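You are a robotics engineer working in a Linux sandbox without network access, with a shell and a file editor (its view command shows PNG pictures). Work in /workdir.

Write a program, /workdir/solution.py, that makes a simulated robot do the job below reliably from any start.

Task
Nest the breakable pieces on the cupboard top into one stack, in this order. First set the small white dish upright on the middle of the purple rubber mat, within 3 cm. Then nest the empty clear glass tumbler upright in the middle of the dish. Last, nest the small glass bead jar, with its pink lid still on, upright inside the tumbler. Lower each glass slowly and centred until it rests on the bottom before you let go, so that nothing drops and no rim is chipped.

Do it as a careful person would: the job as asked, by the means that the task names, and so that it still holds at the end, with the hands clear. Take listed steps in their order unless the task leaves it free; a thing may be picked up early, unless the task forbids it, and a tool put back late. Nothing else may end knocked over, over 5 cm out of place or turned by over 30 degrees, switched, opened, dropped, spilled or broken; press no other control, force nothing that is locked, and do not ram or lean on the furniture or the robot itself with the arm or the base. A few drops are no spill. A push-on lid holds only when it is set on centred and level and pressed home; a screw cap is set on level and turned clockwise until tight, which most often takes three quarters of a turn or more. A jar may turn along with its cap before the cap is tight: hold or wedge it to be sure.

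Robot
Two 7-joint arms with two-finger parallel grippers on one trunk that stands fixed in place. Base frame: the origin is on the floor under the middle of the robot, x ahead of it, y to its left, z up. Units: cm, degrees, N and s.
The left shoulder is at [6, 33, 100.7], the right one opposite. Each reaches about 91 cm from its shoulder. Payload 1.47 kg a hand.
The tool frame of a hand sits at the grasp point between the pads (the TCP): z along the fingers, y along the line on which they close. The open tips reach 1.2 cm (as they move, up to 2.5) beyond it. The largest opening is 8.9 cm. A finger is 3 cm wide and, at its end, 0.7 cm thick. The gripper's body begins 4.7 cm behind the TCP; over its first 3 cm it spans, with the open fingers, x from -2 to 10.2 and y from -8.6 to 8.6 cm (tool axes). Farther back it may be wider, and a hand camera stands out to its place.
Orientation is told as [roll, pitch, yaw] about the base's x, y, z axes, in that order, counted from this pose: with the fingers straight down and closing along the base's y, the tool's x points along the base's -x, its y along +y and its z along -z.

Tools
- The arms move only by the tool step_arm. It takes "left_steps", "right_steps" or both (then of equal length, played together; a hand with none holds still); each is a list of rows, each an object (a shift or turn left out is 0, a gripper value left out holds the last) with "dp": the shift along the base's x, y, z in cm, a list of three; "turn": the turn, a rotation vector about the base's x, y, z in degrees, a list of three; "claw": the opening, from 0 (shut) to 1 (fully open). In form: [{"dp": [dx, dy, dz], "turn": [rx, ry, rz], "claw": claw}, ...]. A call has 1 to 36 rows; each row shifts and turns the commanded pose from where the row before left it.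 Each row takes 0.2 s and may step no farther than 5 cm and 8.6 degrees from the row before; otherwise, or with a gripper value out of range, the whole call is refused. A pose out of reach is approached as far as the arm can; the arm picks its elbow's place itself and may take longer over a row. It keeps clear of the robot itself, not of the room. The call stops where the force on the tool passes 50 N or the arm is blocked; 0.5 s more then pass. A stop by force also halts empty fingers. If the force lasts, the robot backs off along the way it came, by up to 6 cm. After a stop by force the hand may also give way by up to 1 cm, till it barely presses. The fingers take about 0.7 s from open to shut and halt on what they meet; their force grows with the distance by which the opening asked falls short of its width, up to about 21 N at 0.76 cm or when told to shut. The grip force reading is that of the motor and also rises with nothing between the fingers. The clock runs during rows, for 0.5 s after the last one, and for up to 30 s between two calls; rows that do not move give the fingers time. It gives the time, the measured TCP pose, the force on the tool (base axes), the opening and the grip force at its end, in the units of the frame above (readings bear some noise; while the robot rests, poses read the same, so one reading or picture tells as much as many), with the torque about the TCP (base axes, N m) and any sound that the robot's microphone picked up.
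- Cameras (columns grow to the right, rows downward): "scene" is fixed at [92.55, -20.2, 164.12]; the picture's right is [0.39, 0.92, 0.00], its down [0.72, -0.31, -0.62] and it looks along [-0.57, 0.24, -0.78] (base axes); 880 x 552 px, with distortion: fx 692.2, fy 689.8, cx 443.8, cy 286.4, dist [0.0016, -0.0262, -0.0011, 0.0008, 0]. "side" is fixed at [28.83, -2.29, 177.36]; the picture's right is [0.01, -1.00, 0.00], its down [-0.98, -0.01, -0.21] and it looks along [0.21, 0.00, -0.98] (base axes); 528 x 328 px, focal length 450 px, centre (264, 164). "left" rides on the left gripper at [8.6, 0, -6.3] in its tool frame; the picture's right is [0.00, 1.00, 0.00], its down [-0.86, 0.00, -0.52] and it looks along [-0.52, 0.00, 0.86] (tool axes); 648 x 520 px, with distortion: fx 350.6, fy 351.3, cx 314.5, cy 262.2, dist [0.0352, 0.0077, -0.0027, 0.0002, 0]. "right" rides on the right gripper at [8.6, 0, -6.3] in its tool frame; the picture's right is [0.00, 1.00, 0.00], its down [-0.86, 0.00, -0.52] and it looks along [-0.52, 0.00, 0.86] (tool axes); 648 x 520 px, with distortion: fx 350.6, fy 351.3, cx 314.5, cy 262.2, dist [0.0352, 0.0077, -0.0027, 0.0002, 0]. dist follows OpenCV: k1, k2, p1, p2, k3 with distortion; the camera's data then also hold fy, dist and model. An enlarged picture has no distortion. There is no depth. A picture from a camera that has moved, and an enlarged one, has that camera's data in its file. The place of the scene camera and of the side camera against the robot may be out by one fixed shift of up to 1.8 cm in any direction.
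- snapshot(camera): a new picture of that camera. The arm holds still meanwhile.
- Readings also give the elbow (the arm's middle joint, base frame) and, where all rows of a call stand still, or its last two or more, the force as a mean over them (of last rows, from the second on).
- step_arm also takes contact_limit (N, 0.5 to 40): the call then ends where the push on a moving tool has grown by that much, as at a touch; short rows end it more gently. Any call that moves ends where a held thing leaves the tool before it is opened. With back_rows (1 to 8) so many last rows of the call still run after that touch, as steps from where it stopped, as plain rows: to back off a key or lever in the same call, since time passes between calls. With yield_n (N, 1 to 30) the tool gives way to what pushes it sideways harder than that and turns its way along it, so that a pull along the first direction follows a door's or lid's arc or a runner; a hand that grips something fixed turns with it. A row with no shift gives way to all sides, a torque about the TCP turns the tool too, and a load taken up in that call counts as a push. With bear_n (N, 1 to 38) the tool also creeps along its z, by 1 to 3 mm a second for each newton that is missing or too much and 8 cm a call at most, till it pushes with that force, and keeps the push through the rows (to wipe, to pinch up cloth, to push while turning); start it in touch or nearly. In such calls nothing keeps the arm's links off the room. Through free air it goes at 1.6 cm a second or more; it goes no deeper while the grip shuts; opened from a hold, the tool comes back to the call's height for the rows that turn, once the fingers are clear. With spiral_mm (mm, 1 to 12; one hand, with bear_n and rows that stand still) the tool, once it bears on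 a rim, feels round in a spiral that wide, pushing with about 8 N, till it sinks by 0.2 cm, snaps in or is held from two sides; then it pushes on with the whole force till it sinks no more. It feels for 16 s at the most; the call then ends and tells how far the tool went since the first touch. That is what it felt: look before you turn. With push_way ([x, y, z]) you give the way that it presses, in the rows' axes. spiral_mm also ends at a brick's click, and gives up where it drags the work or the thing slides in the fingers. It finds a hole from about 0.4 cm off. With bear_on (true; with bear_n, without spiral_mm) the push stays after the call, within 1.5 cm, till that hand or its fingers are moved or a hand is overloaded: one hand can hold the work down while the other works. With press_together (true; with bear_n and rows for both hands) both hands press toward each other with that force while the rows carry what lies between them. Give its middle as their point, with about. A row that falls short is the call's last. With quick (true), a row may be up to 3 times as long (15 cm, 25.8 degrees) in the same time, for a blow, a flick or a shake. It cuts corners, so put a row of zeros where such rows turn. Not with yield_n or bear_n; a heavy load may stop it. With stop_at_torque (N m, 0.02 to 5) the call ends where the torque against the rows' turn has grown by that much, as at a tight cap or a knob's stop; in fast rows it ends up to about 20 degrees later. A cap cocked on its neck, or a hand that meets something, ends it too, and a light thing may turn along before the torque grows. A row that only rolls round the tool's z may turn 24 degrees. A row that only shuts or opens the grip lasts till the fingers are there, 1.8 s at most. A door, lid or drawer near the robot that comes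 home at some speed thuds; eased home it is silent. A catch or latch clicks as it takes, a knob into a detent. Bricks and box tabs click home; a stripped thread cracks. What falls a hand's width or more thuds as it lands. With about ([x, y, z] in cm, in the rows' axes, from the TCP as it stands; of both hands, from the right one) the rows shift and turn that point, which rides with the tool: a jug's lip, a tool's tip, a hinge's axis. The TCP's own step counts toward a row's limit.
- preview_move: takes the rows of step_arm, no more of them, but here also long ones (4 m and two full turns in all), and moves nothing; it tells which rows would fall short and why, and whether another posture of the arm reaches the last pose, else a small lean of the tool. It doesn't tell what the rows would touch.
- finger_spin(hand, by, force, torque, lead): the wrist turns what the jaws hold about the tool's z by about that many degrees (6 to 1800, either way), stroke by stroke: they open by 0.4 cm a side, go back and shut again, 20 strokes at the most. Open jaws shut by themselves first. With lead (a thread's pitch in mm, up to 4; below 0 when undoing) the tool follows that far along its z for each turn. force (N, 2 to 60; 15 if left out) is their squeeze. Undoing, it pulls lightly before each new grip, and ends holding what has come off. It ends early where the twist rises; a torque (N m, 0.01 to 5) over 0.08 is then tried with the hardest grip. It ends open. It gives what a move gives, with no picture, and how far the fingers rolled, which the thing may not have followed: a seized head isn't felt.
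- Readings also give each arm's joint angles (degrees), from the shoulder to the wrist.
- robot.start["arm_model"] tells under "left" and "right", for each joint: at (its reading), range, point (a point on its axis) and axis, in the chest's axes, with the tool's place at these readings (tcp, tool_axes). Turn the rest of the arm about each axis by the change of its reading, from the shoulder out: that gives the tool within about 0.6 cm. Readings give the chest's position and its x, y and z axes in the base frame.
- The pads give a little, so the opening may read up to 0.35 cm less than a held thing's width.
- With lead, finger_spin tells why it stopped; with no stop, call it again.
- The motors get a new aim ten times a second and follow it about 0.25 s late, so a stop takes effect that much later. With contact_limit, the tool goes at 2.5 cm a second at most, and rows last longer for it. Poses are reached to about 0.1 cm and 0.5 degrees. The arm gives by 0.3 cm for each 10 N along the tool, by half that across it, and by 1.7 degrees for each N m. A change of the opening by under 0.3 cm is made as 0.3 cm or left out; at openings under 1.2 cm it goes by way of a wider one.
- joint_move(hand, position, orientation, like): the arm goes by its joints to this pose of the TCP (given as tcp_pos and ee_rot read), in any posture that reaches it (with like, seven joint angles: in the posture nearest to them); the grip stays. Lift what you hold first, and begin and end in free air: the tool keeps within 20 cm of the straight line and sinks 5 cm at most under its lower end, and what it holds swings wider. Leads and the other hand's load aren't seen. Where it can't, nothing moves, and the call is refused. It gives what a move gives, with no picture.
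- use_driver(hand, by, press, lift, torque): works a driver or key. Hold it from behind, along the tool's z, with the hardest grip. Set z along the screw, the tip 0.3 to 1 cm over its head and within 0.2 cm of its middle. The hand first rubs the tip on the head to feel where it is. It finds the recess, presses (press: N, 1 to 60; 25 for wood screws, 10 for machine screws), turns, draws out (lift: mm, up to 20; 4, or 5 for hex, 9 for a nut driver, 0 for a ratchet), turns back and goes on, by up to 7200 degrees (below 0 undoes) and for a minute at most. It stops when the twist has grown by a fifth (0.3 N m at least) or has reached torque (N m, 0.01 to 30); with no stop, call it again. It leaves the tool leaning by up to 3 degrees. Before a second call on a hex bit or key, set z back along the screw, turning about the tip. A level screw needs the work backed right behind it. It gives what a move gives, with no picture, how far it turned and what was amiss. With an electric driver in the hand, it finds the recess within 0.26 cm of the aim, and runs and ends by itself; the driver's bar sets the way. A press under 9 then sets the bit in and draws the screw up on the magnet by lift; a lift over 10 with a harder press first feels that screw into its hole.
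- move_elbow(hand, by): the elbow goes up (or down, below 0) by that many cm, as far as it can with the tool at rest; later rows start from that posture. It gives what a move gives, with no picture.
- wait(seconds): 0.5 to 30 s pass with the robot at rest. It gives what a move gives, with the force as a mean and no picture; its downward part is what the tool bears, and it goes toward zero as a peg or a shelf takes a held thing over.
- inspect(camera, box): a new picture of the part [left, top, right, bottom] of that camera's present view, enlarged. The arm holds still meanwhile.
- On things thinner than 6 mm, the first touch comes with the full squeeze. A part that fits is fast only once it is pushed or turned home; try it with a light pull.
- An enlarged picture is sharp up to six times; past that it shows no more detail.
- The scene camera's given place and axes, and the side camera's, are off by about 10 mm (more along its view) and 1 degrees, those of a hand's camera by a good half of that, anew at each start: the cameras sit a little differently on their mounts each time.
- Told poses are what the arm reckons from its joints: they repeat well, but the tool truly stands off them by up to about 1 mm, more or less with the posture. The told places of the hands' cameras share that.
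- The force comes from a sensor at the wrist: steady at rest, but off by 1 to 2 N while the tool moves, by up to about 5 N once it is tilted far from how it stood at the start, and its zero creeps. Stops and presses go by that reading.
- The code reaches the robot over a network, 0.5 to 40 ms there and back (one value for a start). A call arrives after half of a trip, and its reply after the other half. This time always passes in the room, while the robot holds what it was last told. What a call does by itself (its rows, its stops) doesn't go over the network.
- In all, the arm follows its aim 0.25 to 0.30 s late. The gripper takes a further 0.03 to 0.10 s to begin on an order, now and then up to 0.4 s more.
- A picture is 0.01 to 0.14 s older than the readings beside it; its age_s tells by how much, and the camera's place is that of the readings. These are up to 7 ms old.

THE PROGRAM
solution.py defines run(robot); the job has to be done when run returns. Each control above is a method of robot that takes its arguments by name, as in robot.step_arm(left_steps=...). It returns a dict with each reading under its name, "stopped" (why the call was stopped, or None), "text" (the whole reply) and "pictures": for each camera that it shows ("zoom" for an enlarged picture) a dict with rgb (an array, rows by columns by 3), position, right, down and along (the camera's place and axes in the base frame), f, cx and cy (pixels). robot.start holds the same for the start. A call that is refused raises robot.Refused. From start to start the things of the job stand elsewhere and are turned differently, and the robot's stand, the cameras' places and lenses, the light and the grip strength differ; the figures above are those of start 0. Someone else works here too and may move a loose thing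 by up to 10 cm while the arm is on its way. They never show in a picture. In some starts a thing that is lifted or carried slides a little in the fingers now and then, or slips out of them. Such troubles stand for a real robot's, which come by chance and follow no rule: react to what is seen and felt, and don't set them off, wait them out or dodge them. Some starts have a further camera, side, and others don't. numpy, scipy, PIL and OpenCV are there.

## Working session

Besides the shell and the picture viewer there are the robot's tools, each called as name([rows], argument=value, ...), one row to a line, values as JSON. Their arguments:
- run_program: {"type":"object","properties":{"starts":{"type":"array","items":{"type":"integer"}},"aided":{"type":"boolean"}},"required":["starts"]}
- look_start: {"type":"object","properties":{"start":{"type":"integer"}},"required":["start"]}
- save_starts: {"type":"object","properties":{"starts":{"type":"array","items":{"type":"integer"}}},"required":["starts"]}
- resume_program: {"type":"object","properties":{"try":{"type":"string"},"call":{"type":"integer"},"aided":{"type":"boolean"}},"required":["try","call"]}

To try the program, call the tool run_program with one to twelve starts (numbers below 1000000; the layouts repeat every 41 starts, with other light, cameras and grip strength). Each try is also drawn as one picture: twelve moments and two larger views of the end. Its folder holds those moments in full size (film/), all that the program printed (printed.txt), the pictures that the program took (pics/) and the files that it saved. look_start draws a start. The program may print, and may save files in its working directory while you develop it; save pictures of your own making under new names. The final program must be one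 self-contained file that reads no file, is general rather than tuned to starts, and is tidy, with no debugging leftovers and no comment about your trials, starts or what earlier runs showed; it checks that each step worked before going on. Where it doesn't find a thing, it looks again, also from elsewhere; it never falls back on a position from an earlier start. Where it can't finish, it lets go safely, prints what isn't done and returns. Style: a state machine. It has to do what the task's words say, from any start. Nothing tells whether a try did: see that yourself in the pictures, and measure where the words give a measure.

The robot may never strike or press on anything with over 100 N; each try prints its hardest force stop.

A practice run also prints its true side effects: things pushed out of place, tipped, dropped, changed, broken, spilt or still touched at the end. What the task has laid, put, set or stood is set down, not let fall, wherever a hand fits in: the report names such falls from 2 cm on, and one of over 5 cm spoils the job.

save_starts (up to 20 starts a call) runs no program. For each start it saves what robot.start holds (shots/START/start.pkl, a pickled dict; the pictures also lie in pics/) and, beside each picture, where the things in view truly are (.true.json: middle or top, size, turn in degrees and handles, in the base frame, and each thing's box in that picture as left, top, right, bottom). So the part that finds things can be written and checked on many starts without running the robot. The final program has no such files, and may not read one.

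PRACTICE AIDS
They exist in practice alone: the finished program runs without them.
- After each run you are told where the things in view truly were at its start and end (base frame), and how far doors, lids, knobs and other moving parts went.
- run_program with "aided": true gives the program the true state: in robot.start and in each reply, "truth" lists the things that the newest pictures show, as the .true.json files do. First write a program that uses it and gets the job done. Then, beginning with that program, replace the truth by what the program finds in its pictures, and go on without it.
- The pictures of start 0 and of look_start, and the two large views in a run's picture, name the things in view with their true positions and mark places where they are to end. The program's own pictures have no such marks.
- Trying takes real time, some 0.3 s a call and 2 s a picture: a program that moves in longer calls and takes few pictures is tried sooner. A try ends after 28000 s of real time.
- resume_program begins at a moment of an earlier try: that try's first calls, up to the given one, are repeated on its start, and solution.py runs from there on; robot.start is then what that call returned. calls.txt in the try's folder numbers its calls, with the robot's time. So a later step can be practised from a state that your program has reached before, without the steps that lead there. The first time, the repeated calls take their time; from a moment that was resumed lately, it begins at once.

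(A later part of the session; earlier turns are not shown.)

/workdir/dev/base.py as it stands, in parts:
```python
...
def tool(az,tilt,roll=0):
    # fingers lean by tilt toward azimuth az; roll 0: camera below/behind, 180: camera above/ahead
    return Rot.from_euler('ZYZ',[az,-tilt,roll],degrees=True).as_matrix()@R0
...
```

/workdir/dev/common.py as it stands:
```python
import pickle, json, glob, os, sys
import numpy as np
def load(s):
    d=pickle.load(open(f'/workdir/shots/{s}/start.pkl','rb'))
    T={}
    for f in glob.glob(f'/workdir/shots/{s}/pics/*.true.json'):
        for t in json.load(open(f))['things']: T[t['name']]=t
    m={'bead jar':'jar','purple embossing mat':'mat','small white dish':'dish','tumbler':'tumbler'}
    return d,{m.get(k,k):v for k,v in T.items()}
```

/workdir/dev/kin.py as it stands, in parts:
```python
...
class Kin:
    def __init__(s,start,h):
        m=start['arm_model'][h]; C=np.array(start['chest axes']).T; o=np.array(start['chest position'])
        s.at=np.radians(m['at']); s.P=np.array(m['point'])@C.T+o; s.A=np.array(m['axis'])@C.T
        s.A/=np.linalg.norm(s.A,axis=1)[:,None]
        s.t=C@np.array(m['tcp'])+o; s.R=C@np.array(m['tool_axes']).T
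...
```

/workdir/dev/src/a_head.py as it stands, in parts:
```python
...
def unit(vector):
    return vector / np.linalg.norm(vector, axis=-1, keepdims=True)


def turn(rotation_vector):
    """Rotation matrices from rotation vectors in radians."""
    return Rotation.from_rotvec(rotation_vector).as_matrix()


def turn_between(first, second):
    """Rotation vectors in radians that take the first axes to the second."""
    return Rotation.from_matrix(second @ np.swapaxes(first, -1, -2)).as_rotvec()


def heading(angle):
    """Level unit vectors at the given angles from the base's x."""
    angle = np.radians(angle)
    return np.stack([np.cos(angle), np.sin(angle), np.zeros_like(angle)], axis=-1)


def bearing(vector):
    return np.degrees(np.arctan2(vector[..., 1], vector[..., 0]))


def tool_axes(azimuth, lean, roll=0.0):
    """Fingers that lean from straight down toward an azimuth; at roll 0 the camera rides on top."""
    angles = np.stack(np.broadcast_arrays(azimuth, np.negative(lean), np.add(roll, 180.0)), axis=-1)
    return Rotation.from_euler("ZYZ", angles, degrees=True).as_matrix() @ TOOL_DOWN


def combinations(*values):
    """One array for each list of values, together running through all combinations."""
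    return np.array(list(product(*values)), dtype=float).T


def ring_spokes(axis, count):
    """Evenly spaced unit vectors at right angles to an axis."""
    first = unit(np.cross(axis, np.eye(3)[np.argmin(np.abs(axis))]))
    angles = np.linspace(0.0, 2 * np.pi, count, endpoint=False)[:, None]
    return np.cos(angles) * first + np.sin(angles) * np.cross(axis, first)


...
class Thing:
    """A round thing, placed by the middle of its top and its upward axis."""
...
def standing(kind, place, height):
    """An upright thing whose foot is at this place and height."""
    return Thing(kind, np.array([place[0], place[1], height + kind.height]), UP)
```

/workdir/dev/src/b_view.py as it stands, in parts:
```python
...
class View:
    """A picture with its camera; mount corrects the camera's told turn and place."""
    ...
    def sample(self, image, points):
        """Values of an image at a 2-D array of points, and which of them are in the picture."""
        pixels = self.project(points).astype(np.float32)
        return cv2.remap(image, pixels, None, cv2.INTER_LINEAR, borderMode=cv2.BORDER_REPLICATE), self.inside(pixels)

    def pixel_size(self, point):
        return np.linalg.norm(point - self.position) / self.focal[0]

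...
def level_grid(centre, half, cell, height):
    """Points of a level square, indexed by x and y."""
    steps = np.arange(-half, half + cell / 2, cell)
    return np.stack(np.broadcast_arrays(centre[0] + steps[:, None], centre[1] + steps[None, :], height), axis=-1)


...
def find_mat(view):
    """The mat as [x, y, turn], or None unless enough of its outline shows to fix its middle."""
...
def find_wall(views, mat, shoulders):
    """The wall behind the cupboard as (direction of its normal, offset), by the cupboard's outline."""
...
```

View /workdir/dev/m.png

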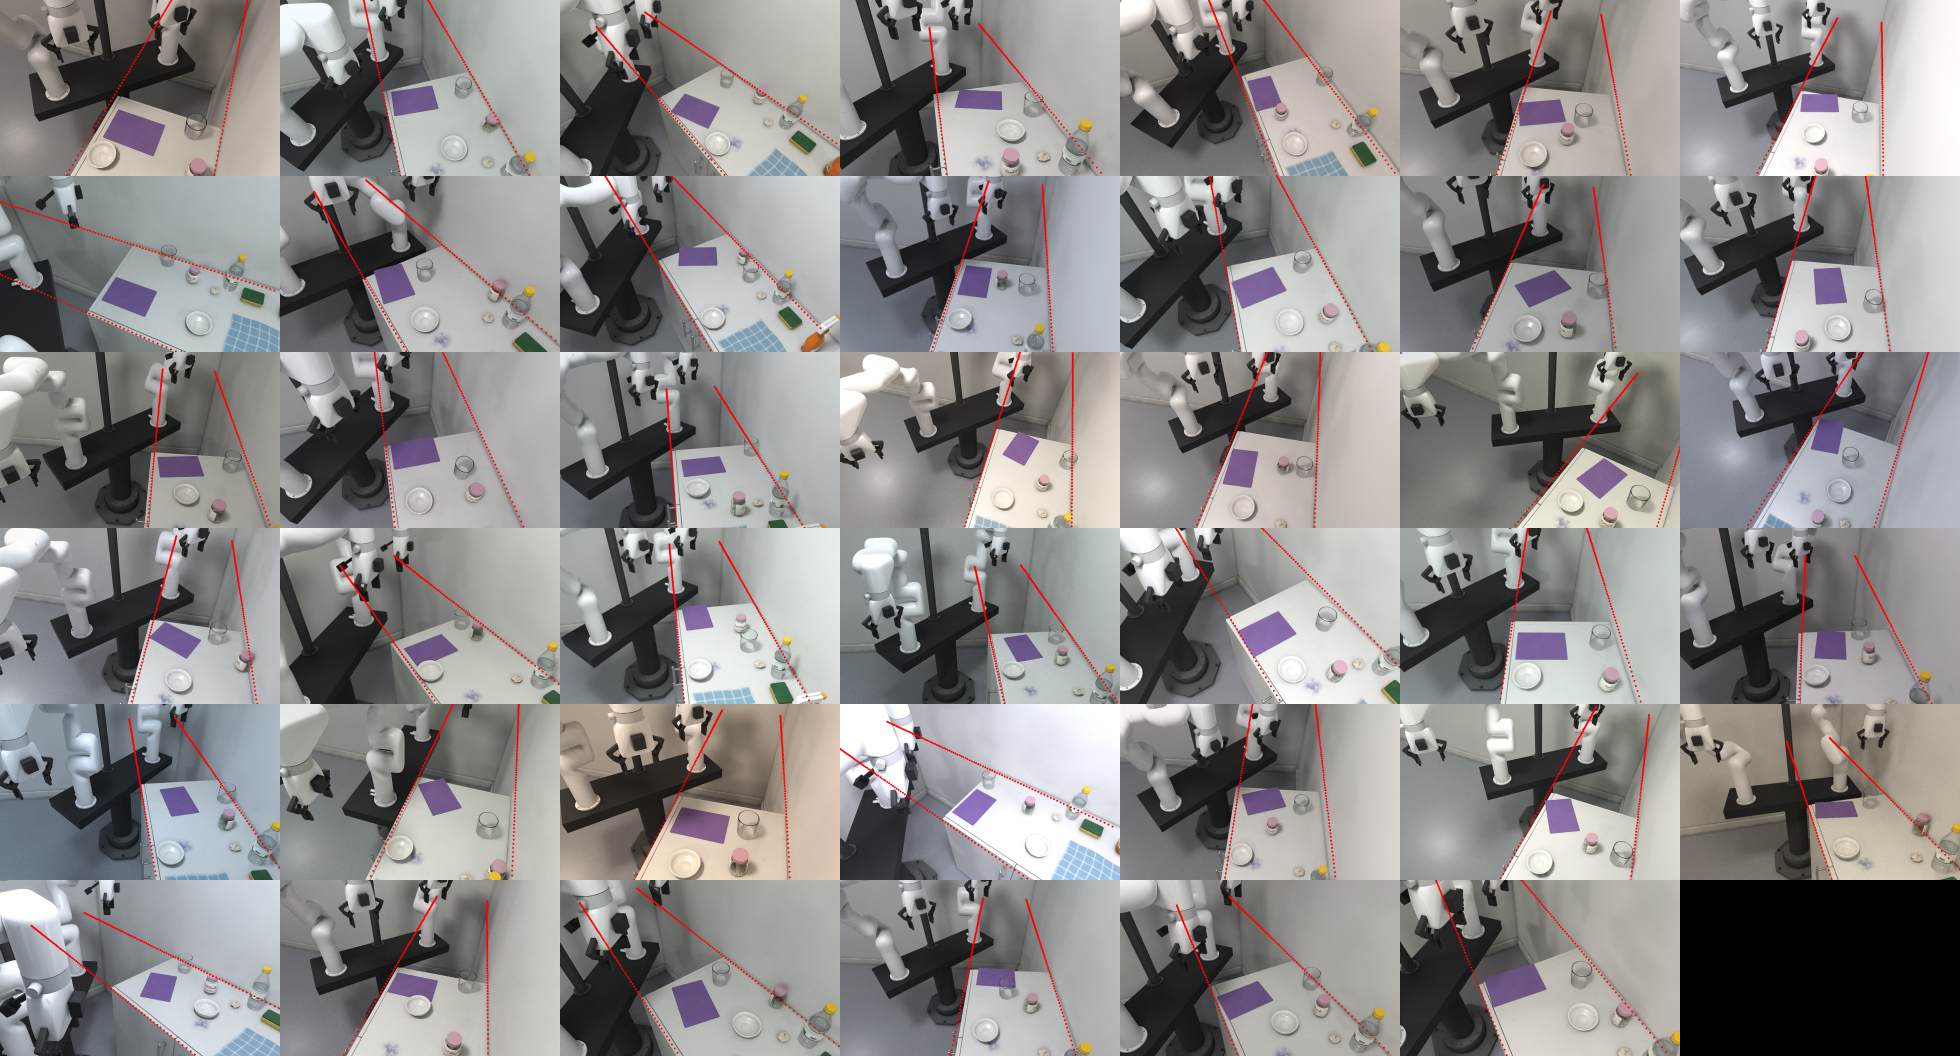

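```bash
cd /workdir/dev/src; cat > c_ring.py <<'E'
# ---------------------------------------------------------------- round things

SEARCH_CELL = 0.2
SPOKES = 96


def ring_hints(view, kind, centre, half, height, count=3):
    """The likeliest places, within a level square, for the top of a thing of this kind."""
    grid = level_grid(centre, half + kind.ring, SEARCH_CELL, height)
    offsets = level_grid((0, 0), kind.ring + 1.0, SEARCH_CELL, 0.0)
    radius, angle = np.linalg.norm(offsets, axis=-1), 2 * np.radians(bearing(offsets))
    if kind in (JAR, BOTTLE):
        colour, seen = view.sample(view.pink if kind is JAR else view.yellow, grid)
        disc, rim = radius < kind.ring, (radius > kind.ring + 0.3) & (radius < kind.ring + 1.0)
        score = cv2.filter2D(colour * seen, -1, disc / disc.sum() - 0.7 * rim / rim.sum())
    else:
        shade, seen = view.sample(view.shade, grid)
        seen = ndimage.binary_erosion(seen, iterations=2)
        if kind is DISH:
            x, y = (ndimage.gaussian_filter(shade, 0.8, order=order) for order in ((1, 0), (0, 1)))
            wave = (x + 1j * y) ** 2 / (x * x + y * y + 0.006 ** 2) * (ndimage.maximum_filter(shade, 5) > -0.7)
        else:
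            xx, xy, yy = (ndimage.gaussian_filter(shade, 1.0, order=order) for order in ((2, 0), (1, 1), (0, 2)))
            wave = xx - yy + 2j * xy
            wave = wave * (xx + yy > 0) * np.abs(wave) / (np.abs(wave) ** 2 + 0.015 ** 2)
        band = np.exp(-0.5 * ((radius - kind.ring) / 0.15) ** 2)
        score = sum(cv2.filter2D((part * seen).astype(np.float32), -1, band * weight / band.sum())
                    for part, weight in ((wave.real, np.cos(angle)), (wave.imag, np.sin(angle))))
    peaks = np.argwhere((score == ndimage.maximum_filter(score, 11)) & (score > 0.15))
    return [grid[i, j] for i, j in sorted(peaks, key=lambda peak: -score[tuple(peak)])[:count]]


def ring_marks(view, thing, reach, spheres):
    """Rays to where a thing's ring shows along each spoke, with which spokes are in sight and marked."""
    kind = thing.kind
    spokes = ring_spokes(thing.axis, SPOKES)
    pixel = view.pixel_size(thing.top)
    step = 0.5 * pixel
    blur = max(0.09 if kind is TUMBLER else 0.0, 0.8 * pixel) / step
    padding = int(3 * blur) + 1
    radii = kind.ring + step * np.arange(-int(reach / step) - padding - 1, int(reach / step) + padding + 2)
    points = thing.top + radii[None, :, None] * spokes[:, None]
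    shade, seen = view.sample(view.shade, points)
    shade = ndimage.uniform_filter1d(shade, 1, axis=0)
    if kind is TUMBLER:
        response = ndimage.gaussian_filter1d(shade, blur, axis=1, order=2) * blur ** 2 / 0.012
    elif kind is DISH:
        response = -ndimage.gaussian_filter1d(shade, blur, axis=1, order=1) * blur / 0.004
    else:
        colour = view.sample(view.pink if kind is JAR else view.yellow, points)[0]
        within = colour[:, :padding].mean(axis=1, keepdims=True) > 0.3
        slope = np.abs(ndimage.gaussian_filter1d(shade, blur, axis=1, order=1))
        response = within * (slope - 0.3 * ndimage.gaussian_filter1d(colour, blur, axis=1, order=1)) * blur / 0.012
    peak = response[:, padding:-padding].argmax(axis=1) + padding
    before, at, after = (response[np.arange(SPOKES), peak + shift] for shift in (-1, 0, 1))
    marked = (at > 1.0) & (at >= before) & (at >= after)
    found = radii[peak] + step * np.clip(0.5 * (before - after) / np.minimum(before - 2 * at + after, -1e-9), -1, 1)
    in_sight = seen.all(axis=1) & ~hidden(view.position, thing.top + kind.ring * spokes, *spheres)
    return thing.top + found[:, None] * spokes - view.position, in_sight, marked & in_sight


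def hidden(eye, points, centres, radii):
    """Which points (..., P, 3) lie behind one of the spheres (..., K, 3) as seen from an eye (..., 3)."""
    sight = points - eye[..., None, :]
    length = np.linalg.norm(sight, axis=-1, keepdims=True)
    spheres = centres - eye[..., None, :]
    along = np.clip((sight / length) @ np.swapaxes(spheres, -1, -2), 0, length)
    squares = np.sum(spheres ** 2, axis=-1)[..., None, :] - 2 * along * ((sight / length) @ np.swapaxes(spheres, -1, -2)) + along ** 2
    return np.any(squares < radii ** 2, axis=-1)


NO_SPHERES = (np.zeros((0, 3)), np.zeros(0))


def fit_ring(view, guess, spheres=NO_SPHERES, reach=0.7, rise=0.02, tilt=0.02):
    """Fit a thing to its ring in a picture; rise (cm) and tilt are how far it may depart from the guess.

    Gives the thing and the share of its whole ring that bears the fit out, then the share that is in sight.
    """
    sideways = ring_spokes(guess.axis, 4)[:2]
    spread = np.array([3.0, 3.0, rise, np.radians(tilt), np.radians(tilt)])
    pixel = view.pixel_size(guess.top)

    def posed(values):
        return Thing(guess.kind, guess.top + values[:2] @ sideways + values[2] * guess.axis,
                     unit(guess.axis + values[3:] @ sideways))

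    def misfit(values, rays):
        thing = posed(values)
        meet = view.position + rays * ((thing.top - view.position) @ thing.axis / (rays @ thing.axis))[:, None]
        return np.linalg.norm(meet - thing.top, axis=1) - guess.kind.ring

    values = np.zeros(5)
    for width in (reach, 0.6 * reach, 0.3, 0.2):
        rays, in_sight, marked = ring_marks(view, posed(values), max(width, 1.5 * pixel), spheres)
        if marked.sum() < 12:
            return guess, 0.0, in_sight.mean()
        scale = max(0.25 * width, 0.5 * pixel)
        values = least_squares(lambda v: np.append(misfit(v, rays[marked]), 0.1 * scale * v / spread), values,
                               x_scale=spread, loss=data_loss(marked.sum()), f_scale=scale).x
    close = np.abs(misfit(values, rays[marked])) < max(0.08, 0.9 * pixel)
    return posed(values), close.sum() / SPOKES, in_sight.mean()


def data_loss(count):
    """A loss that forgives outliers among the first residuals and keeps the others square."""
    def loss(squares):
        forgiving = np.arange(len(squares)) < count
        return np.where(forgiving, [np.log1p(squares), 1 / (1 + squares), -1 / (1 + squares) ** 2],
                        [100 * squares, np.full_like(squares, 100), np.zeros_like(squares)])
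    return loss


E
cat > d_arm.py <<'E'
# ---------------------------------------------------------------- the arms' model

FULL_OPENING = 8.89
CAMERA_PLACE = np.array([8.6, 0.0, -6.3])
CAMERA_AXES = np.array([[0.0, 1.0, 0.0], [-0.8564, 0.0, -0.5164], [-0.5164, 0.0, 0.8564]]).T
CAMERA_FIELD = np.array([0.85, 0.69])
PALM_SPHERES = np.array(
    [[0, y, -6.7, 2.2] for y in (-3, -1, 1, 3)] + [[0, y, -10, 3.0] for y in (-2.2, 2.2)]
    + [[0, y, -13.3, 3.7] for y in (-1.4, 1.4)] + [[0, 0, -17, 4.0], [0, 0, -21, 4.2], [0, 0, -25, 4.8]]
    + [[-4.2, 0, -9.8, 2.7], [0, 5, -16.5, 1.3], [0, -5, -16.5, 1.3], [6, 0, -10.2, 1.2], [9.2, 0, -8.1, 1.9]])


def tip_reach(opening):
    """How far the finger tips reach beyond the TCP; they swing on links 5.5 cm long."""
    return np.sqrt(5.5 ** 2 - (opening / 2 - 0.9) ** 2) - 3.0


def finger_spheres(opening):
    """Rows of [x, y, z, radius] in the tool frame that cover both fingers and their links."""
    face, tip = opening / 2, tip_reach(opening)
    bend = np.array([np.interp(opening, [0, 1.8, 6.1, 8.9], along) for along in ([5.4, 6, 7.7, 8.6], [-3.9, -4.2, -5.5, -6.7])])
    knuckle = np.array([face + 1.0, tip - 4.5])
    one = [[x, face + 0.35, tip - back, 0.42] for x in (-1.15, -0.4, 0.4, 1.15) for back in (0.35, 1.1, 1.9, 2.7, 3.5)]
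    one += [[0, face + 0.7, tip - back, 0.7] for back in (1.5, 2.5)]
    one += [[x, *knuckle, 1.0] for x in (-0.6, 0.6)]
    one += [[0, *(knuckle + share * (bend - [0.8, 0] - knuckle)), 1.0] for share in (0.5, 1.0)]
    return np.concatenate([one, np.array(one) * [1, -1, 1, 1]])


def load_spheres(thing):
    """Rows of [x, y, z, radius] that cover a thing."""
    kind = thing.kind
    size = min(kind.radius, kind.height) / 2.5
    heights = np.linspace(0.8 * size, kind.height - 0.8 * size, int(kind.height / size))
    rims = (kind.radius - 0.9 * size) * ring_spokes(thing.axis, int(2 * np.pi * kind.radius / size / 1.5))
    centres = (thing.foot + heights[:, None, None] * thing.axis + np.vstack([rims, np.zeros(3)])).reshape(-1, 3)
    return np.column_stack([centres, np.full(len(centres), size)])


def carried(spheres, position, axes):
    """Centres and radii of spheres that ride with the tool."""
    return position[..., None, :] + spheres[:, :3] @ np.swapaxes(axes, -1, -2), spheres[:, 3]


class Chain:
    """One arm's kinematics, for many postures at once; joint angles are in radians."""

    def __init__(self, start, side):
        model = start["arm_model"][side]
        chest, origin = np.array(start["chest axes"]).T, np.array(start["chest position"])
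        self.reference, self.limits = np.radians(model["at"]), np.radians(model["range"])
        self.points = np.array(model["point"]) @ chest.T + origin
        self.axes = unit(np.array(model["axis"]) @ chest.T)
        self.crosses = np.cross(np.eye(3), self.axes[:, None])
        self.tcp = chest @ model["tcp"] + origin
        self.tool = Rotation.from_matrix(chest @ np.array(model["tool_axes"]).T).as_matrix()
        self.shoulder = self.points[0]
        self.span = np.linalg.norm(self.points[3] - self.shoulder) + np.linalg.norm(self.points[5] - self.points[3])

    def forward(self, joints):
        """The tool's position and axes, and a point and the direction of each joint's axis."""
        rotation, shift = np.eye(3) * np.ones(joints.shape[:-1] + (1, 1)), np.zeros(joints.shape[:-1] + (3,))
        points, axes = [], []
        for index, cross in enumerate(self.crosses):
            points.append(shift + rotation @ self.points[index])
            axes.append(rotation @ self.axes[index])
            angle = (joints[..., index] - self.reference[index])[..., None, None]
            rotation = rotation @ (np.eye(3) + np.sin(angle) * cross + (1 - np.cos(angle)) * (cross @ cross))
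            shift = points[-1] - rotation @ self.points[index]
        return shift + rotation @ self.tcp, rotation @ self.tool, np.stack(points, -2), np.stack(axes, -2)

    def ready(self, azimuth):
        """The folded posture, elbow up and camera on top, that faces an azimuth."""
        joints = np.radians([0.0, -35.0, 0.0, 125.0, 0.0, 70.0, 0.0]) * np.ones(np.shape(azimuth) + (1,))
        joints[..., 0] = np.radians(azimuth) * np.sign(self.axes[0, 2])
        return joints

    def follow(self, joints, position, axes, steps):
        """Postures (N, steps, 7) on straight ways to N poses by the least joint motion, and how far they miss."""
        begin, begin_axes = self.forward(joints)[:2]
        swing = turn_between(begin_axes, axes)
        postures, miss = [], np.zeros(len(joints))
        for share in np.arange(1, steps + 1) / steps:
            goal, goal_axes = begin + share * (position - begin), turn(share * swing) @ begin_axes
            for _ in range(8 if share == 1 else 3):
                at, at_axes, points, directions = self.forward(joints)
                twist = 0.5 * np.cross(at_axes, goal_axes, axis=-2).sum(axis=-1)
                error = np.concatenate([(goal - at) / 50, twist], axis=-1)
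                columns = np.concatenate([np.cross(directions, at[:, None] - points) / 50, directions], axis=-1)
                change = columns @ np.linalg.solve(np.swapaxes(columns, 1, 2) @ columns + 3e-4 * np.eye(6), error[..., None])
                joints = joints + np.clip(change[..., 0], -0.3, 0.3)
            postures.append(joints)
            miss = np.maximum(miss, 50 * np.linalg.norm(error, axis=-1) * (1.0 if share == 1 else 0.1))
        return np.stack(postures, axis=1), miss

    def solve(self, position, axes):
        """Postures for N poses, reached from the ready posture, and how far they miss."""
        postures, miss = self.follow(self.ready(bearing(position - self.shoulder)), position, axes, 6)
        return postures[:, -1], miss

    def strain(self, joints):
        """A cost for being near a joint's limit or the arm's full stretch; infinite beyond them."""
        points = self.forward(joints)[2]
        slack = self.span - np.linalg.norm(points[..., 5, :] - self.shoulder, axis=-1)
        room = np.degrees(np.minimum(joints - self.limits[:, 0], self.limits[:, 1] - joints)).min(axis=-1)
        cost = 2.0 * np.clip(1 - slack / 3.0, 0, None) ** 2 + 2.0 * np.clip(1 - room / 25.0, 0, None) ** 2
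        return np.where((slack > 0.3) & (room > 4.0), cost, np.inf)

    def limb_spheres(self, joints):
        """Centres and radii of spheres that cover the arm from its elbow to its wrist."""
        _, _, points, directions = self.forward(joints)
        elbow, wrist, flange = points[..., 3, :], points[..., 5, :], points[..., 6, :]
        forearm = directions[..., 4, :] * np.sign(np.sum(directions[..., 4, :] * (elbow - wrist), axis=-1, keepdims=True))
        centres = [elbow, wrist, (wrist + flange) / 2] + [wrist + back * forearm for back in (8, 16, 24, 32)]
        return np.stack(centres, axis=-2), np.array([9.0, 8.0, 5.5, 8.0, 7.0, 6.5, 7.0])


def thing_gaps(thing, centres, radii):
    """How far spheres are from a thing, taken as a solid cylinder."""
    offset = centres - (thing.top + thing.foot) / 2
    along = offset @ thing.axis
    outside = np.stack([np.linalg.norm(offset - along[..., None] * thing.axis, axis=-1) - thing.kind.radius,
                        np.abs(along) - thing.kind.height / 2], axis=-1)
    return np.linalg.norm(np.maximum(outside, 0), axis=-1) + np.minimum(outside.max(axis=-1), 0) - radii


def crowding(gaps, wanted, least=0.2):
    """A cost that grows as the smallest gap falls under the wanted one; infinite under the least."""
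    gap = gaps.min(axis=-1)
    return np.where(gap > least, 6.0 * np.clip(1 - gap / wanted, 0, None) ** 2, np.inf)


E
cat > ../t_kin.py <<'E'
import sys,time
from common import load
exec(''.join(open(f'src/{f}.py').read() for f in ['a_head','b_view','c_ring','d_arm']))
np.set_printoptions(precision=2,suppress=True)
d,T=load(0)
for h in ('left','right'):
    c=Chain(d,h); p,R,P,A=c.forward(c.ready(np.array([0.,20.]))); print(p,R[0],P[0,3],c.span)
    az,lean,roll=combinations(np.arange(-120,121,15),np.arange(0,71,10),(0,180))
    t=time.time(); q,miss=c.solve(np.tile([84.,c.shoulder[1],90],(len(az),1)),tool_axes(az,lean,roll)); print(time.time()-t,len(az))
    st=c.strain(q)
    for i in np.where((az==0)|(az==30))[0]:
        if roll[i]==0 and h=='left': print(az[i],lean[i],np.degrees(q[i]),miss[i].round(3),st[i].round(2))
print([ (w,round(tip_reach(w),2)) for w in (0.66,3,5.03,7,7.88,8.89)], [len(load_spheres(standing(k,(0,0),0))) for k in PIECES])
E
cd ..; python3 t_kin.py
```

```text
[[ 43.31  33.02 114.88]
 [ 41.05  45.79 114.88]] [[ 0.94  0.    0.34]
 [ 0.   -1.    0.  ]
 [ 0.34 -0.   -0.94]] [ -6.53  33.   127.72] 64.88768581240095
0.024078845977783203 272
0.0 0.0 [-0.75 57.29  0.48 35.36 -0.23 84.    0.65] 18.242 1.53
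0.0 10.0 [ 0.01 72.46  0.2  20.01 -0.2  83.17  0.03] 13.612 inf
0.0 20.0 [ 0.01 56.68  0.02 49.07 -0.02 54.26  0.02] 0.003 0.39
0.0 30.0 [ 0.01 47.56  0.02 70.11 -0.02 32.33  0.02] 0.002 0.0
0.0 40.0 [ 0.01 44.11  0.01 82.28 -0.02 13.62  0.03] 0.001 0.0
0.0 50.0 [ 0.02 44.01 -0.   89.76 -0.03 -3.77  0.05] 0.002 0.0
0.0 60.0 [  0.04  46.61  -0.03  93.41  -0.03 -20.02   0.06] 0.002 0.0
0.0 70.0 [  0.04  51.46  -0.03  93.43   0.   -34.89   0.04] 0.009 0.0
30.0 0.0 [-1.7  57.46  0.93 35.07 -0.4  84.2  31.44] 18.343 1.55
30.0 10.0 [ 2.32 73.41 -2.64 26.35 -2.32 83.51 31.44] 34.196 inf
30.0 20.0 [  2.12  63.02   2.2   36.84 -14.12  63.79  37.25] 0.005 1.42
30.0 30.0 [  2.05  51.52   2.41  61.11 -25.78  44.44  48.03] 0.005 0.0
30.0 40.0 [  2.2   47.26   1.73  72.03 -42.88  32.96  63.92] 0.01 0.0
30.0 50.0 [  3.05  45.64   0.06  77.19 -65.37  27.42  85.38] 0.038 0.0
30.0 60.0 [  2.54  45.33   2.03  79.47 -91.05  29.75 108.46] 0.143 0.0
30.0 70.0 [  -3.97   46.38   14.09   82.57 -115.02   41.63  124.26] 0.255 0.0
[[ 43.32 -32.98 114.89]
 [ 41.06 -20.22 114.89]] [[ 0.94  0.    0.34]
 [ 0.   -1.    0.  ]
 [ 0.34  0.   -0.94]] [ -6.51 -33.   127.72] 64.88388717068096
0.02038431167602539 272
[(0.66, np.float64(2.47)), (3, np.float64(2.47)), (5.03, np.float64(2.26)), (7, np.float64(1.85)), (7.88, np.float64(1.58)), (8.89, np.float64(1.21))] [32, 55, 88]
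```

```bash
cd /workdir/dev/src; cat > e_hand.py <<'E'
# ---------------------------------------------------------------- moving a hand

class Setback(Exception):
    """A step did not work out; the state machine decides how to go on."""


class Hand:
    """One arm with its gripper and camera."""

    def __init__(self, robot, side, readings):
        self.robot, self.side, self.readings = robot, side, readings
        self.chain = Chain(robot.start, side)
        self.mount = np.zeros(6)
        self.load = None    # the held thing, in the tool frame
        self.home = None    # the pose at which the hand waits

    def read(self, name):
        return np.array(self.readings[f"{self.side}_{name}"], float)

    @property
    def pose(self):
        return self.read("tcp_pos"), Rotation.from_euler("xyz", self.read("ee_rot"), degrees=True).as_matrix() @ TOOL_DOWN

    @property
    def joints(self):
        return np.radians(self.read("joint angles"))

    @property
    def opening(self):
        return float(self.read("width"))

    def spheres(self, opening=None):
        """Rows of [x, y, z, radius] in the tool frame that cover the hand."""
        return np.vstack([PALM_SPHERES, finger_spheres(self.opening if opening is None else opening)])

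    def call(self, control, **arguments):
        """Use a control of the robot; gives why it stopped, or None."""
        reply = getattr(self.robot, control)(**arguments)
        self.readings.update(reply)
        return reply["stopped"]

    def play(self, rows, **options):
        return self.call("step_arm", **{f"{self.side}_steps": rows}, **options)

    def glide(self, position, axes, pace=3.0, **options):
        """Go straight to a pose, easing in and out at up to pace cm a row; gives why it stopped, or None."""
        here, here_axes = self.pose
        shift, swing = position - here, np.degrees(turn_between(here_axes, axes))
        count = 1.5 * max(np.linalg.norm(shift) / pace, np.linalg.norm(swing) / min(2.0 * pace, 8.0))
        calls = int(count // 33) + 1
        shares = np.linspace(0, 1, int(count / calls) + 2)
        shares = np.diff(shares ** 2 * (3 - 2 * shares)) / calls
        rows = [{"dp": (share * shift).tolist(), "turn": (share * swing).tolist()} for share in shares] + [{}] * 2
        for _ in range(calls):
            stopped = self.play(rows, **options)
            if stopped:
                return stopped
        return None

    def go(self, position, axes, pace=3.0, **options):
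        """Glide to a pose and make sure that the hand is there."""
        for _ in range(2):
            stopped = self.glide(position, axes, pace, **options)
            if stopped:
                raise Setback(f"the {self.side} hand was stopped: {stopped}")
            here, here_axes = self.pose
            if np.linalg.norm(here - position) < 0.3 and np.linalg.norm(turn_between(here_axes, axes)) < np.radians(1.5):
                return
        raise Setback(f"the {self.side} hand fell short of its pose")

    def can_pass(self, poses):
        """Whether the robot itself finds straight ways through these poses within its reach and clear of itself."""
        poses = [self.pose] + list(poses)
        rows = [{"dp": (after - before).tolist(), "turn": np.degrees(turn_between(before_axes, after_axes)).tolist()}
                for (before, before_axes), (after, after_axes) in zip(poses, poses[1:])]
        return "fall short" not in self.robot.preview_move(**{f"{self.side}_steps": rows})["text"]

    def set_opening(self, opening):
        return self.play([{"claw": float(np.clip(opening / FULL_OPENING, 0, 1))}])

    def upward_force(self):
        """The upward force on the resting tool, as a mean."""
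        self.call("wait", seconds=0.8)
        return self.read("force")[2]

    def look(self):
        return View(self.robot.snapshot(camera=self.side)["pictures"][self.side], self.mount)


# ---------------------------------------------------------------- planning

LEAST_GAP = 0.25


class Room:
    """What is known of the surroundings, and the planning of poses and ways in them."""

    def __init__(self, hands):
        self.hands = hands
        self.wall = None    # (direction of its normal, offset)
        self.mat = None     # [x, y, turn]
        self.things = {}    # by kind; a held thing is its hand's load instead

    def other(self, hand):
        return next(other for other in self.hands if other is not hand)

    def wall_gap(self, points):
        return self.wall[1] - points @ heading(self.wall[0])

    def gaps(self, hand, joints, opening, load=None, touched=()):
        """Gaps (..., G) from an arm in these postures to what is around, and the G gaps that are wanted.

        The fingers and the load are meant to come close to the touched kinds of things.
        """
        position, axes = hand.chain.forward(joints)[:2]
        tool, tool_radii = carried(hand.spheres(opening), position, axes)
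        limb, limb_radii = hand.chain.limb_spheres(joints)
        arm, radii = np.concatenate([limb, tool], axis=-2), np.append(limb_radii, tool_radii)
        bulk = len(limb_radii) + len(PALM_SPHERES)
        found = [(arm[..., 2] - radii - CUPBOARD_HEIGHT, 1.2), (self.wall_gap(arm) - radii, 3.5)]
        idle = self.other(hand)
        idle_parts = carried(PALM_SPHERES, *idle.pose), idle.chain.limb_spheres(idle.joints)
        for centres, sizes in idle_parts:
            apart = np.linalg.norm(arm[..., :bulk, None, :] - centres, axis=-1) - sizes - radii[:bulk, None]
            found.append((apart.min(axis=-1) - 1.0, 5.0))
        for kind, thing in self.things.items():
            gaps = thing_gaps(thing, arm, radii)
            found.append((gaps[..., :bulk], 0.8) if kind in touched else (gaps, 4.0 if kind is BOTTLE else 2.5))
        if load is not None:
            centres, sizes = carried(load_spheres(load), position, axes)
            found.append((self.wall_gap(centres) - sizes, 3.0))
            found += [(thing_gaps(thing, centres, sizes), 2.0) for kind, thing in self.things.items() if kind not in touched]
        return np.stack([gaps.min(axis=-1) for gaps, _ in found], axis=-1), np.array([wanted for _, wanted in found])

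    def pose_costs(self, hand, position, axes, opening, load=None, touched=()):
        """How awkward each of N poses is; infinite where it is out of reach or not clear."""
        joints, miss = hand.chain.solve(position, axes)
        gaps, wanted = self.gaps(hand, joints, opening, load, touched)
        cost = hand.chain.strain(joints) + crowding(gaps, wanted)
        return np.where((miss < 0.15) & np.all(gaps > LEAST_GAP, axis=-1), cost, np.inf)

    def route(self, hand, position, axes, touched=()):
        """Poses that lead a hand to a pose on a short, low and clear way; None if there is none."""
        here, here_axes = hand.pose
        rise, pull = combinations((0, 2, 4, 6, 8, 10, 12, 15, 19, 25), (0, 5, 12, 22))
        level = min(here[2], position[2]) + rise
        vias = [np.column_stack([end[:2] - pull[:, None] * heading(bearing(end - hand.chain.shoulder))[:2],
                                 np.maximum(end[2], level)]) for end in (here, position)]
        legs = [(vias[0], here_axes, 5), (vias[1], axes, 16), (np.tile(position, (len(rise), 1)), axes, 5)]
        joints, last, costs = np.tile(hand.joints, (len(rise), 1)), here, 0.0
        least = np.minimum(self.gaps(hand, hand.joints, hand.opening, hand.load, touched)[0] - 0.1, LEAST_GAP)
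        for goal, goal_axes, steps in legs:
            postures, miss = hand.chain.follow(joints, goal, np.tile(goal_axes, (len(rise), 1, 1)), steps)
            gaps, wanted = self.gaps(hand, postures, hand.opening, hand.load, touched)
            length = np.linalg.norm(goal - last, axis=-1)
            cost = length * (0.05 + np.mean(crowding(gaps, wanted) + 0.1 * hand.chain.strain(postures).clip(0, 50), axis=1))
            sound = (miss < 0.15) & np.all(gaps > least, axis=(1, 2)) & np.isfinite(hand.chain.strain(postures[:, 1:])).all(axis=1)
            joints, last, costs = postures[:, -1], goal, costs + np.where(sound, cost, np.inf)
        for index in np.argsort(costs)[:3]:
            poses = [(goal[index], goal_axes) for goal, goal_axes, _ in legs]
            if np.isfinite(costs[index]) and hand.can_pass(poses):
                return poses
        return None

    def travel(self, hand, positions, axes, costs, touched=()):
        """Take a hand to the cheapest of these poses that it can get to; gives that pose's index."""
        for index in np.argsort(costs)[:8]:
            poses = self.route(hand, positions[index], axes[index], touched) if np.isfinite(costs[index]) else None
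            if poses:
                for position, pose_axes in poses:
                    here, here_axes = hand.pose
                    if np.linalg.norm(position - here) > 0.25 or np.linalg.norm(turn_between(here_axes, pose_axes)) > 0.02:
                        hand.go(position, pose_axes, 4.5 if hand.load is None else 2.5)
                return index
        raise Setback(f"no clear way for the {hand.side} hand")

    def viewpoints(self, hand, points, axes, distance, lowest=0.0):
        """Poses with any of these tool axes from which the hand's camera sees the points, and their costs."""
        which, across, down, stretch = combinations(range(len(axes)), (-0.5, -0.25, 0, 0.25, 0.5), (-0.42, -0.28, -0.14, 0, 0.15),
                                                    (0.85, 1.0, 1.25, 1.6))
        axes = np.asarray(axes)[which.astype(int)]
        camera = axes @ CAMERA_AXES
        sight = unit(np.einsum("nij,nj->ni", camera, np.column_stack([across, down, np.ones(len(down))])))
        eyes = points.mean(axis=0) - (distance * stretch)[:, None] * sight
        positions = eyes - axes @ CAMERA_PLACE
        local = (points - eyes[:, None]) @ camera
        outside = np.any(np.abs(local[..., :2]) > CAMERA_FIELD * local[..., 2:], axis=-1)
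        lost = np.mean(outside | hidden(eyes, points, *carried(self.blinds(hand), positions, axes)), axis=1)
        costs = self.pose_costs(hand, positions, axes, hand.opening, hand.load)
        costs += 8.0 * lost + 2.0 * (across ** 2 + (down + 0.1) ** 2) + 1.5 * np.abs(np.log(stretch)) + 2.0 * (1 + sight[:, 2])
        return positions, axes, np.where(positions[:, 2] > lowest, costs, np.inf)

    @staticmethod
    def blinds(hand):
        """Spheres in the tool frame that hide things from the hand's camera."""
        fingers = finger_spheres(hand.opening) + [0, 0, 0, 0.1]
        return fingers if hand.load is None else np.vstack([fingers, load_spheres(hand.load)])


E
python3 - <<'E'
s=open('d_arm.py').read()
i=s.index('def crowding')
s=s[:i]+'''def crowding(gaps, wanted):
    """A cost that grows as gaps fall under the wanted ones."""
    return 6.0 * np.sum(np.clip(1 - gaps / wanted, 0, None) ** 2, axis=-1)


'''
open('d_arm.py','w').write(s)
E
cat > ../collect.py <<'E'
import pickle
def run(robot):
    np.set_printoptions(precision=1,suppress=True)
    readings=dict(robot.start)
    hands=[Hand(robot,s,readings) for s in('left','right')]
    room=Room(hands)
    views={k:View(p) for k,p in robot.start['pictures'].items()}
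    room.mat=next(m for m in (find_mat(views[k]) for k in('left','right','scene')) if m is not None)
    room.wall=find_wall(list(views.values()),room.mat,np.array([h.chain.shoulder for h in hands]))
    out=[]
    for h in hands:
        az=np.sign(h.chain.shoulder[1])*np.arange(15.,-31,-5)
        goal=h.chain.ready(az)
        sweep=h.joints+np.linspace(0,1,12)[None,1:,None]*(goal-h.joints)[:,None]
        gaps,w=room.gaps(h,sweep,h.opening)
        g=gaps[...,1].min(axis=1); i=np.argmax(np.minimum(g,8.0)); print(h.side,az[i],g)
        p,R=h.chain.forward(goal[i])[:2]; h.home=(p,R)
        print(h.call('joint_move',hand=h.side,position=p.tolist(),orientation=Rotation.from_matrix(R@TOOL_DOWN).as_euler('xyz',degrees=True).tolist(),like=np.degrees(goal[i]).tolist()), np.degrees(h.joints))
    def snap(h,tag):
        r=robot.snapshot(camera=h.side); out.append((h.side,tag,r['pictures'][h.side],r['truth'],h.pose)); print(h.side,tag,h.pose[0],np.degrees(h.joints),readings['clock'])
    for h in hands:
        mid=np.append(room.mat[:2],MAT_HEIGHT); ax=heading(np.array([room.mat[2],room.mat[2]+90]))
        pts=mid+np.array([[a,b] for a in(-1,0,1) for b in(-1,0,1)])*MAT_HALF*1.15@ax
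        az=bearing(mid-h.chain.shoulder)
        for tag,lean,roll in(('a',15,-75),('b',15,75),('c',50,0)):
            try:
                room.travel(h,*room.viewpoints(h,pts,tool_axes(az,np.array([lean,lean+15]),roll),32,104)); snap(h,tag)
            except Setback as e: print(h.side,tag,e)
        n=heading(room.wall[0]); t=heading(room.wall[0]-90)
        c=mid+n*(room.wall_gap(mid)-23)+t*20
        pts=c+np.array([a*t*25+b*n*22 for a in(-1,0,1) for b in(-1,0,1)])+5*UP
        try:
            room.travel(h,*room.viewpoints(h,pts,tool_axes(bearing(c-h.chain.shoulder),np.array([45,55,65]),0),48,106)); snap(h,'d')
        except Setback as e: print(h.side,'d',e)
        room.travel(h,h.home[0][None],h.home[1][None],np.zeros(1))
    pickle.dump((out,{k:p for k,p in robot.start['pictures'].items()},room.wall),open('survey.pkl','wb'))
E
cd ..; cat src/[a-e]_*.py collect.py > ../solution.py
```

```text
(no output)
```

run_program(starts=[6,29], aided=true)

```text
start 6: the program ran to its end; ended at 53 s after 30 calls; force stops 0; side effects: none; picture: runs/007_start6/film.png
truly, at the start (base frame, cm): small white dish middle [75.7, -9.0, 83.8], turned 69.0 degrees; purple embossing mat middle [56.7, 6.0, 82.1], turned 149.0 degrees; tumbler middle [78.1, 18.0, 86.6], turned 103.0 degrees; bead jar middle [93.9, -15.8, 86.6], turned 50.0 degrees
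truly, at the end (base frame, cm): small white dish middle [75.7, -9.0, 83.8], turned 69.0 degrees; purple embossing mat middle [56.7, 6.0, 82.1], turned 149.0 degrees; tumbler middle [78.1, 18.0, 86.6], turned 103.0 degrees; bead jar middle [93.9, -15.8, 86.6], turned 50.0 degrees
left 15.0 [13.  15.  17.3 19.9 22.6 24.8 27.1 29.4 31.9 34.5]
None [-14.4 -35.   -0.4 125.   -0.3  69.9   0.2]
right -15.0 [55.7 55.6 55.6 55.5 55.3 55.2 55.  54.9 54.8 54.6]
None [-14.8 -35.1  -0.1 125.1  -0.2  69.9   0.3]
left a [ 58.   -0.7 104.2] [ 18.2  17.   18.1  88.5  -8.   60.7 -65.3] 13.2
left b [ 54.5  11.5 104.8] [ 17.1  -1.7   6.4 110.1   1.4  56.7  70. ] 20.1
left c [ 45.1  12.2 109.4] [ 33.1 -37.7  -5.7 152.6 -10.5  15.5   8.1] 24.4
left d [ 62.2   8.2 121.2] [ 36.2  -3.3 -12.1 101.2  -0.9  37.    0.2] 27.2
right a [ 51.9   1.9 105.8] [-1.4  9.6 42.1 97.6 -8.  60.5 80.2] 35.3
right b [ 57.   12.1 104.2] [  8.7  41.7  57.1  66.  -39.6  74.6 -52.6] 42.2
right c [ 46.2  -2.6 109.3] [-110.4   27.3  146.6  140.6  -42.8   15.6   31.8] 46.5
right d [ 62.3  -7.6 121.2] [-91.9   5.7 119.  100.4  -9.2  37.4   6. ] 49.1

start 29: the program ran to its end; ended at 51 s after 30 calls; force stops 0; side effects: none; picture: runs/007_start29/film.png
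truly, at the start (base frame, cm): small white dish middle [27.8, -64.4, 83.8], turned 140.0 degrees; purple embossing mat middle [34.7, -28.8, 82.1], turned 37.0 degrees; tumbler middle [59.5, -44.0, 86.6], turned 163.0 degrees; bead jar middle [65.4, -63.5, 86.6], turned -45.0 degrees
truly, at the end (base frame, cm): small white dish middle [27.8, -64.4, 83.8], turned 140.0 degrees; purple embossing mat middle [34.7, -28.8, 82.1], turned 37.0 degrees; tumbler middle [59.5, -44.0, 86.6], turned 163.0 degrees; bead jar middle [65.4, -63.5, 86.6], turned -45.0 degrees; lid middle [62.0, -74.0, 103.0], turned 180.0 degrees; bead jar lid middle [65.4, -63.5, 90.9], turned -45.0 degrees; crumpled paper ball middle [55.8, -68.0, 83.2], turned 180.0 degrees; water bottle middle [62.0, -74.0, 92.6], turned -180.0 degrees
left 15.0 [15.6 16.2 16.8 17.5 18.1 18.9 19.8 20.8 21.9 23.1]
None [-14.5 -35.1  -0.3 125.1  -0.3  69.9   0.1]
right -15.0 [20.4 19.5 19.  18.9 18.5 18.4 18.3 18.  18.  18.1]
None [-14.5 -35.   -0.3 125.1  -0.1  69.9   0. ]
left a [ 32.  -24.1 105.9] [ 39.8  20.3  32.1  83.5 -12.7  64.6 -67.3] 13.5
left b [ 35.9 -23.8 104.7] [52.8 21.4 11.6 80.9 -3.9 63.4 73.2] 20.3
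left c [ 28.8 -17.4 109.3] [ 61.3 -13.6   4.6 134.8   3.8   8.6  -2.7] 24.6
left d [ 35.9 -27.4 117.3] [ 58.5   5.4   5.4 103.8  -0.6  16.2   0.4] 26.7
right a [ 38.9 -34.6 104.2] [-22.7 -43.6  13.7 144.2  15.3  64.9  52.4] 35.7
right b [ 27.6 -23.7 112.1] [ 28.4 -58.5   0.5 138.5  -5.5  86.2 -52.7] 42.6
right c [ 24.7 -30.9 121.8] [ -1.5 -89.2   0.4 145.4   6.4  73.9  -6.6] 46.9
right d [ 28.9 -42.5 121.2] [-18.1 -75.1  -1.3 143.1  -3.7  67.    3.4] 49.1
```

```bash
cd /workdir/dev; python3 - <<'E'
s=open('src/d_arm.py').read()
s=s.replace('''        return np.where((slack > 0.3)''','''        cost += np.clip(-np.degrees(joints[..., 1]) / 20.0 - 2.5, 0, None) ** 2
        return np.where((slack > 0.3)''').replace('''"""A cost for being near a joint's limit or the arm's full stretch; infinite beyond them."""''','''"""A cost for nearing a joint's limit, the full stretch or a far backward lean; infinite past the first two."""''')
open('src/d_arm.py','w').write(s)
s=open('src/e_hand.py').read()
s=s.replace('''    def viewpoints(self''','''    def face(self, hand, azimuth):
        """Swing a raised, empty hand into the ready posture that faces as near to an azimuth as is clear."""
        azimuths = azimuth + np.arange(-60.0, 61.0, 4.0)
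        goals = hand.chain.ready(azimuths)
        sweeps = hand.joints + np.linspace(0, 1, 13)[1:, None] * (goals - hand.joints)[:, None]
        gaps, wanted = self.gaps(hand, sweeps, hand.opening)
        goal = goals[np.argmin(crowding(gaps, wanted + 5.0).max(axis=1) + 0.01 * np.abs(azimuths - azimuth))]
        position, axes = hand.chain.forward(goal)[:2]
        angles = Rotation.from_matrix(axes @ TOOL_DOWN).as_euler("xyz", degrees=True)
        stopped = hand.call("joint_move", hand=hand.side, position=position.tolist(), orientation=angles.tolist(),
                            like=np.degrees(goal).tolist())
        if stopped:
            raise Setback(f"the {hand.side} hand was stopped: {stopped}")

    def fold(self, hand):
        """Draw a hand back to a ready pose, by about the way that it faces now."""
        turns = np.arange(-40.0, 41.0, 8.0)
        positions, axes = hand.chain.forward(hand.chain.ready(bearing(hand.pose[0] - hand.chain.shoulder) + turns))[:2]
        self.travel(hand, positions, axes, self.pose_costs(hand, positions, axes, hand.opening, hand.load) + 0.02 * np.abs(turns))

    def park(self, hand):
        """Swing a raised, empty hand out of the other's way."""
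        self.face(hand, 12.0 * np.sign(hand.chain.shoulder[1]))

    def viewpoints(self''').replace('''        self.home = None    # the pose at which the hand waits\n''','')
open('src/e_hand.py','w').write(s)
E
cat > collect.py <<'E'
import pickle
def run(robot):
    np.set_printoptions(precision=0,suppress=True)
    readings=dict(robot.start)
    hands=[Hand(robot,s,readings) for s in('left','right')]
    room=Room(hands)
    views={k:View(p) for k,p in robot.start['pictures'].items()}
    room.mat=next(m for m in (find_mat(views[k]) for k in('left','right','scene')) if m is not None)
    room.wall=find_wall(list(views.values()),room.mat,np.array([h.chain.shoulder for h in hands]))
    out=[]; log=open('log.txt','w')
    room.park(hands[1])
    def snap(h,tag):
        r=robot.snapshot(camera=h.side); out.append((h.side,tag,r['pictures'][h.side],r['truth'],h.pose)); print(h.side,tag,h.pose[0],np.degrees(h.joints),readings['clock'],file=log)
    for h in hands:
        mid=np.append(room.mat[:2],MAT_HEIGHT); ax=heading(np.array([room.mat[2],room.mat[2]+90]))
        pts=mid+np.array([[a,b] for a in(-1,0,1) for b in(-1,0,1)])*MAT_HALF*1.15@ax
        az=bearing(mid-h.chain.shoulder)
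        room.face(h,az)
        for tag,lean,roll in(('c',[20,35,50],0),('a',[5,15,30],-70),('b',[5,15,30],70)):
            try:
                p,R,c=room.viewpoints(h,pts,tool_axes(az,np.array(lean),roll),32,104)
                if tag=='c': c+=2*(1+R[:,2,2])*-1
                room.travel(h,p,R,c); snap(h,tag)
            except Setback as e: print(h.side,tag,e)
        n=heading(room.wall[0]); t=heading(room.wall[0]-90)
        c=mid+n*(room.wall_gap(mid)-23)+t*20
        pts=c+np.array([a*t*25+b*n*22 for a in(-1,0,1) for b in(-1,0,1)])+5*UP
        try:
            room.travel(h,*room.viewpoints(h,pts,tool_axes(bearing(c-h.chain.shoulder),np.array([35,45,55,65]),0),48,106)); snap(h,'d')
        except Setback as e: print(h.side,'d',e)
        room.fold(h); print(np.degrees(h.joints),file=log); room.park(h)
    pickle.dump((out,{k:p for k,p in robot.start['pictures'].items()},room.wall),open('survey.pkl','wb')); log.close()
E
cat src/[a-e]_*.py collect.py > ../solution.py
```

```text
(no output)
```

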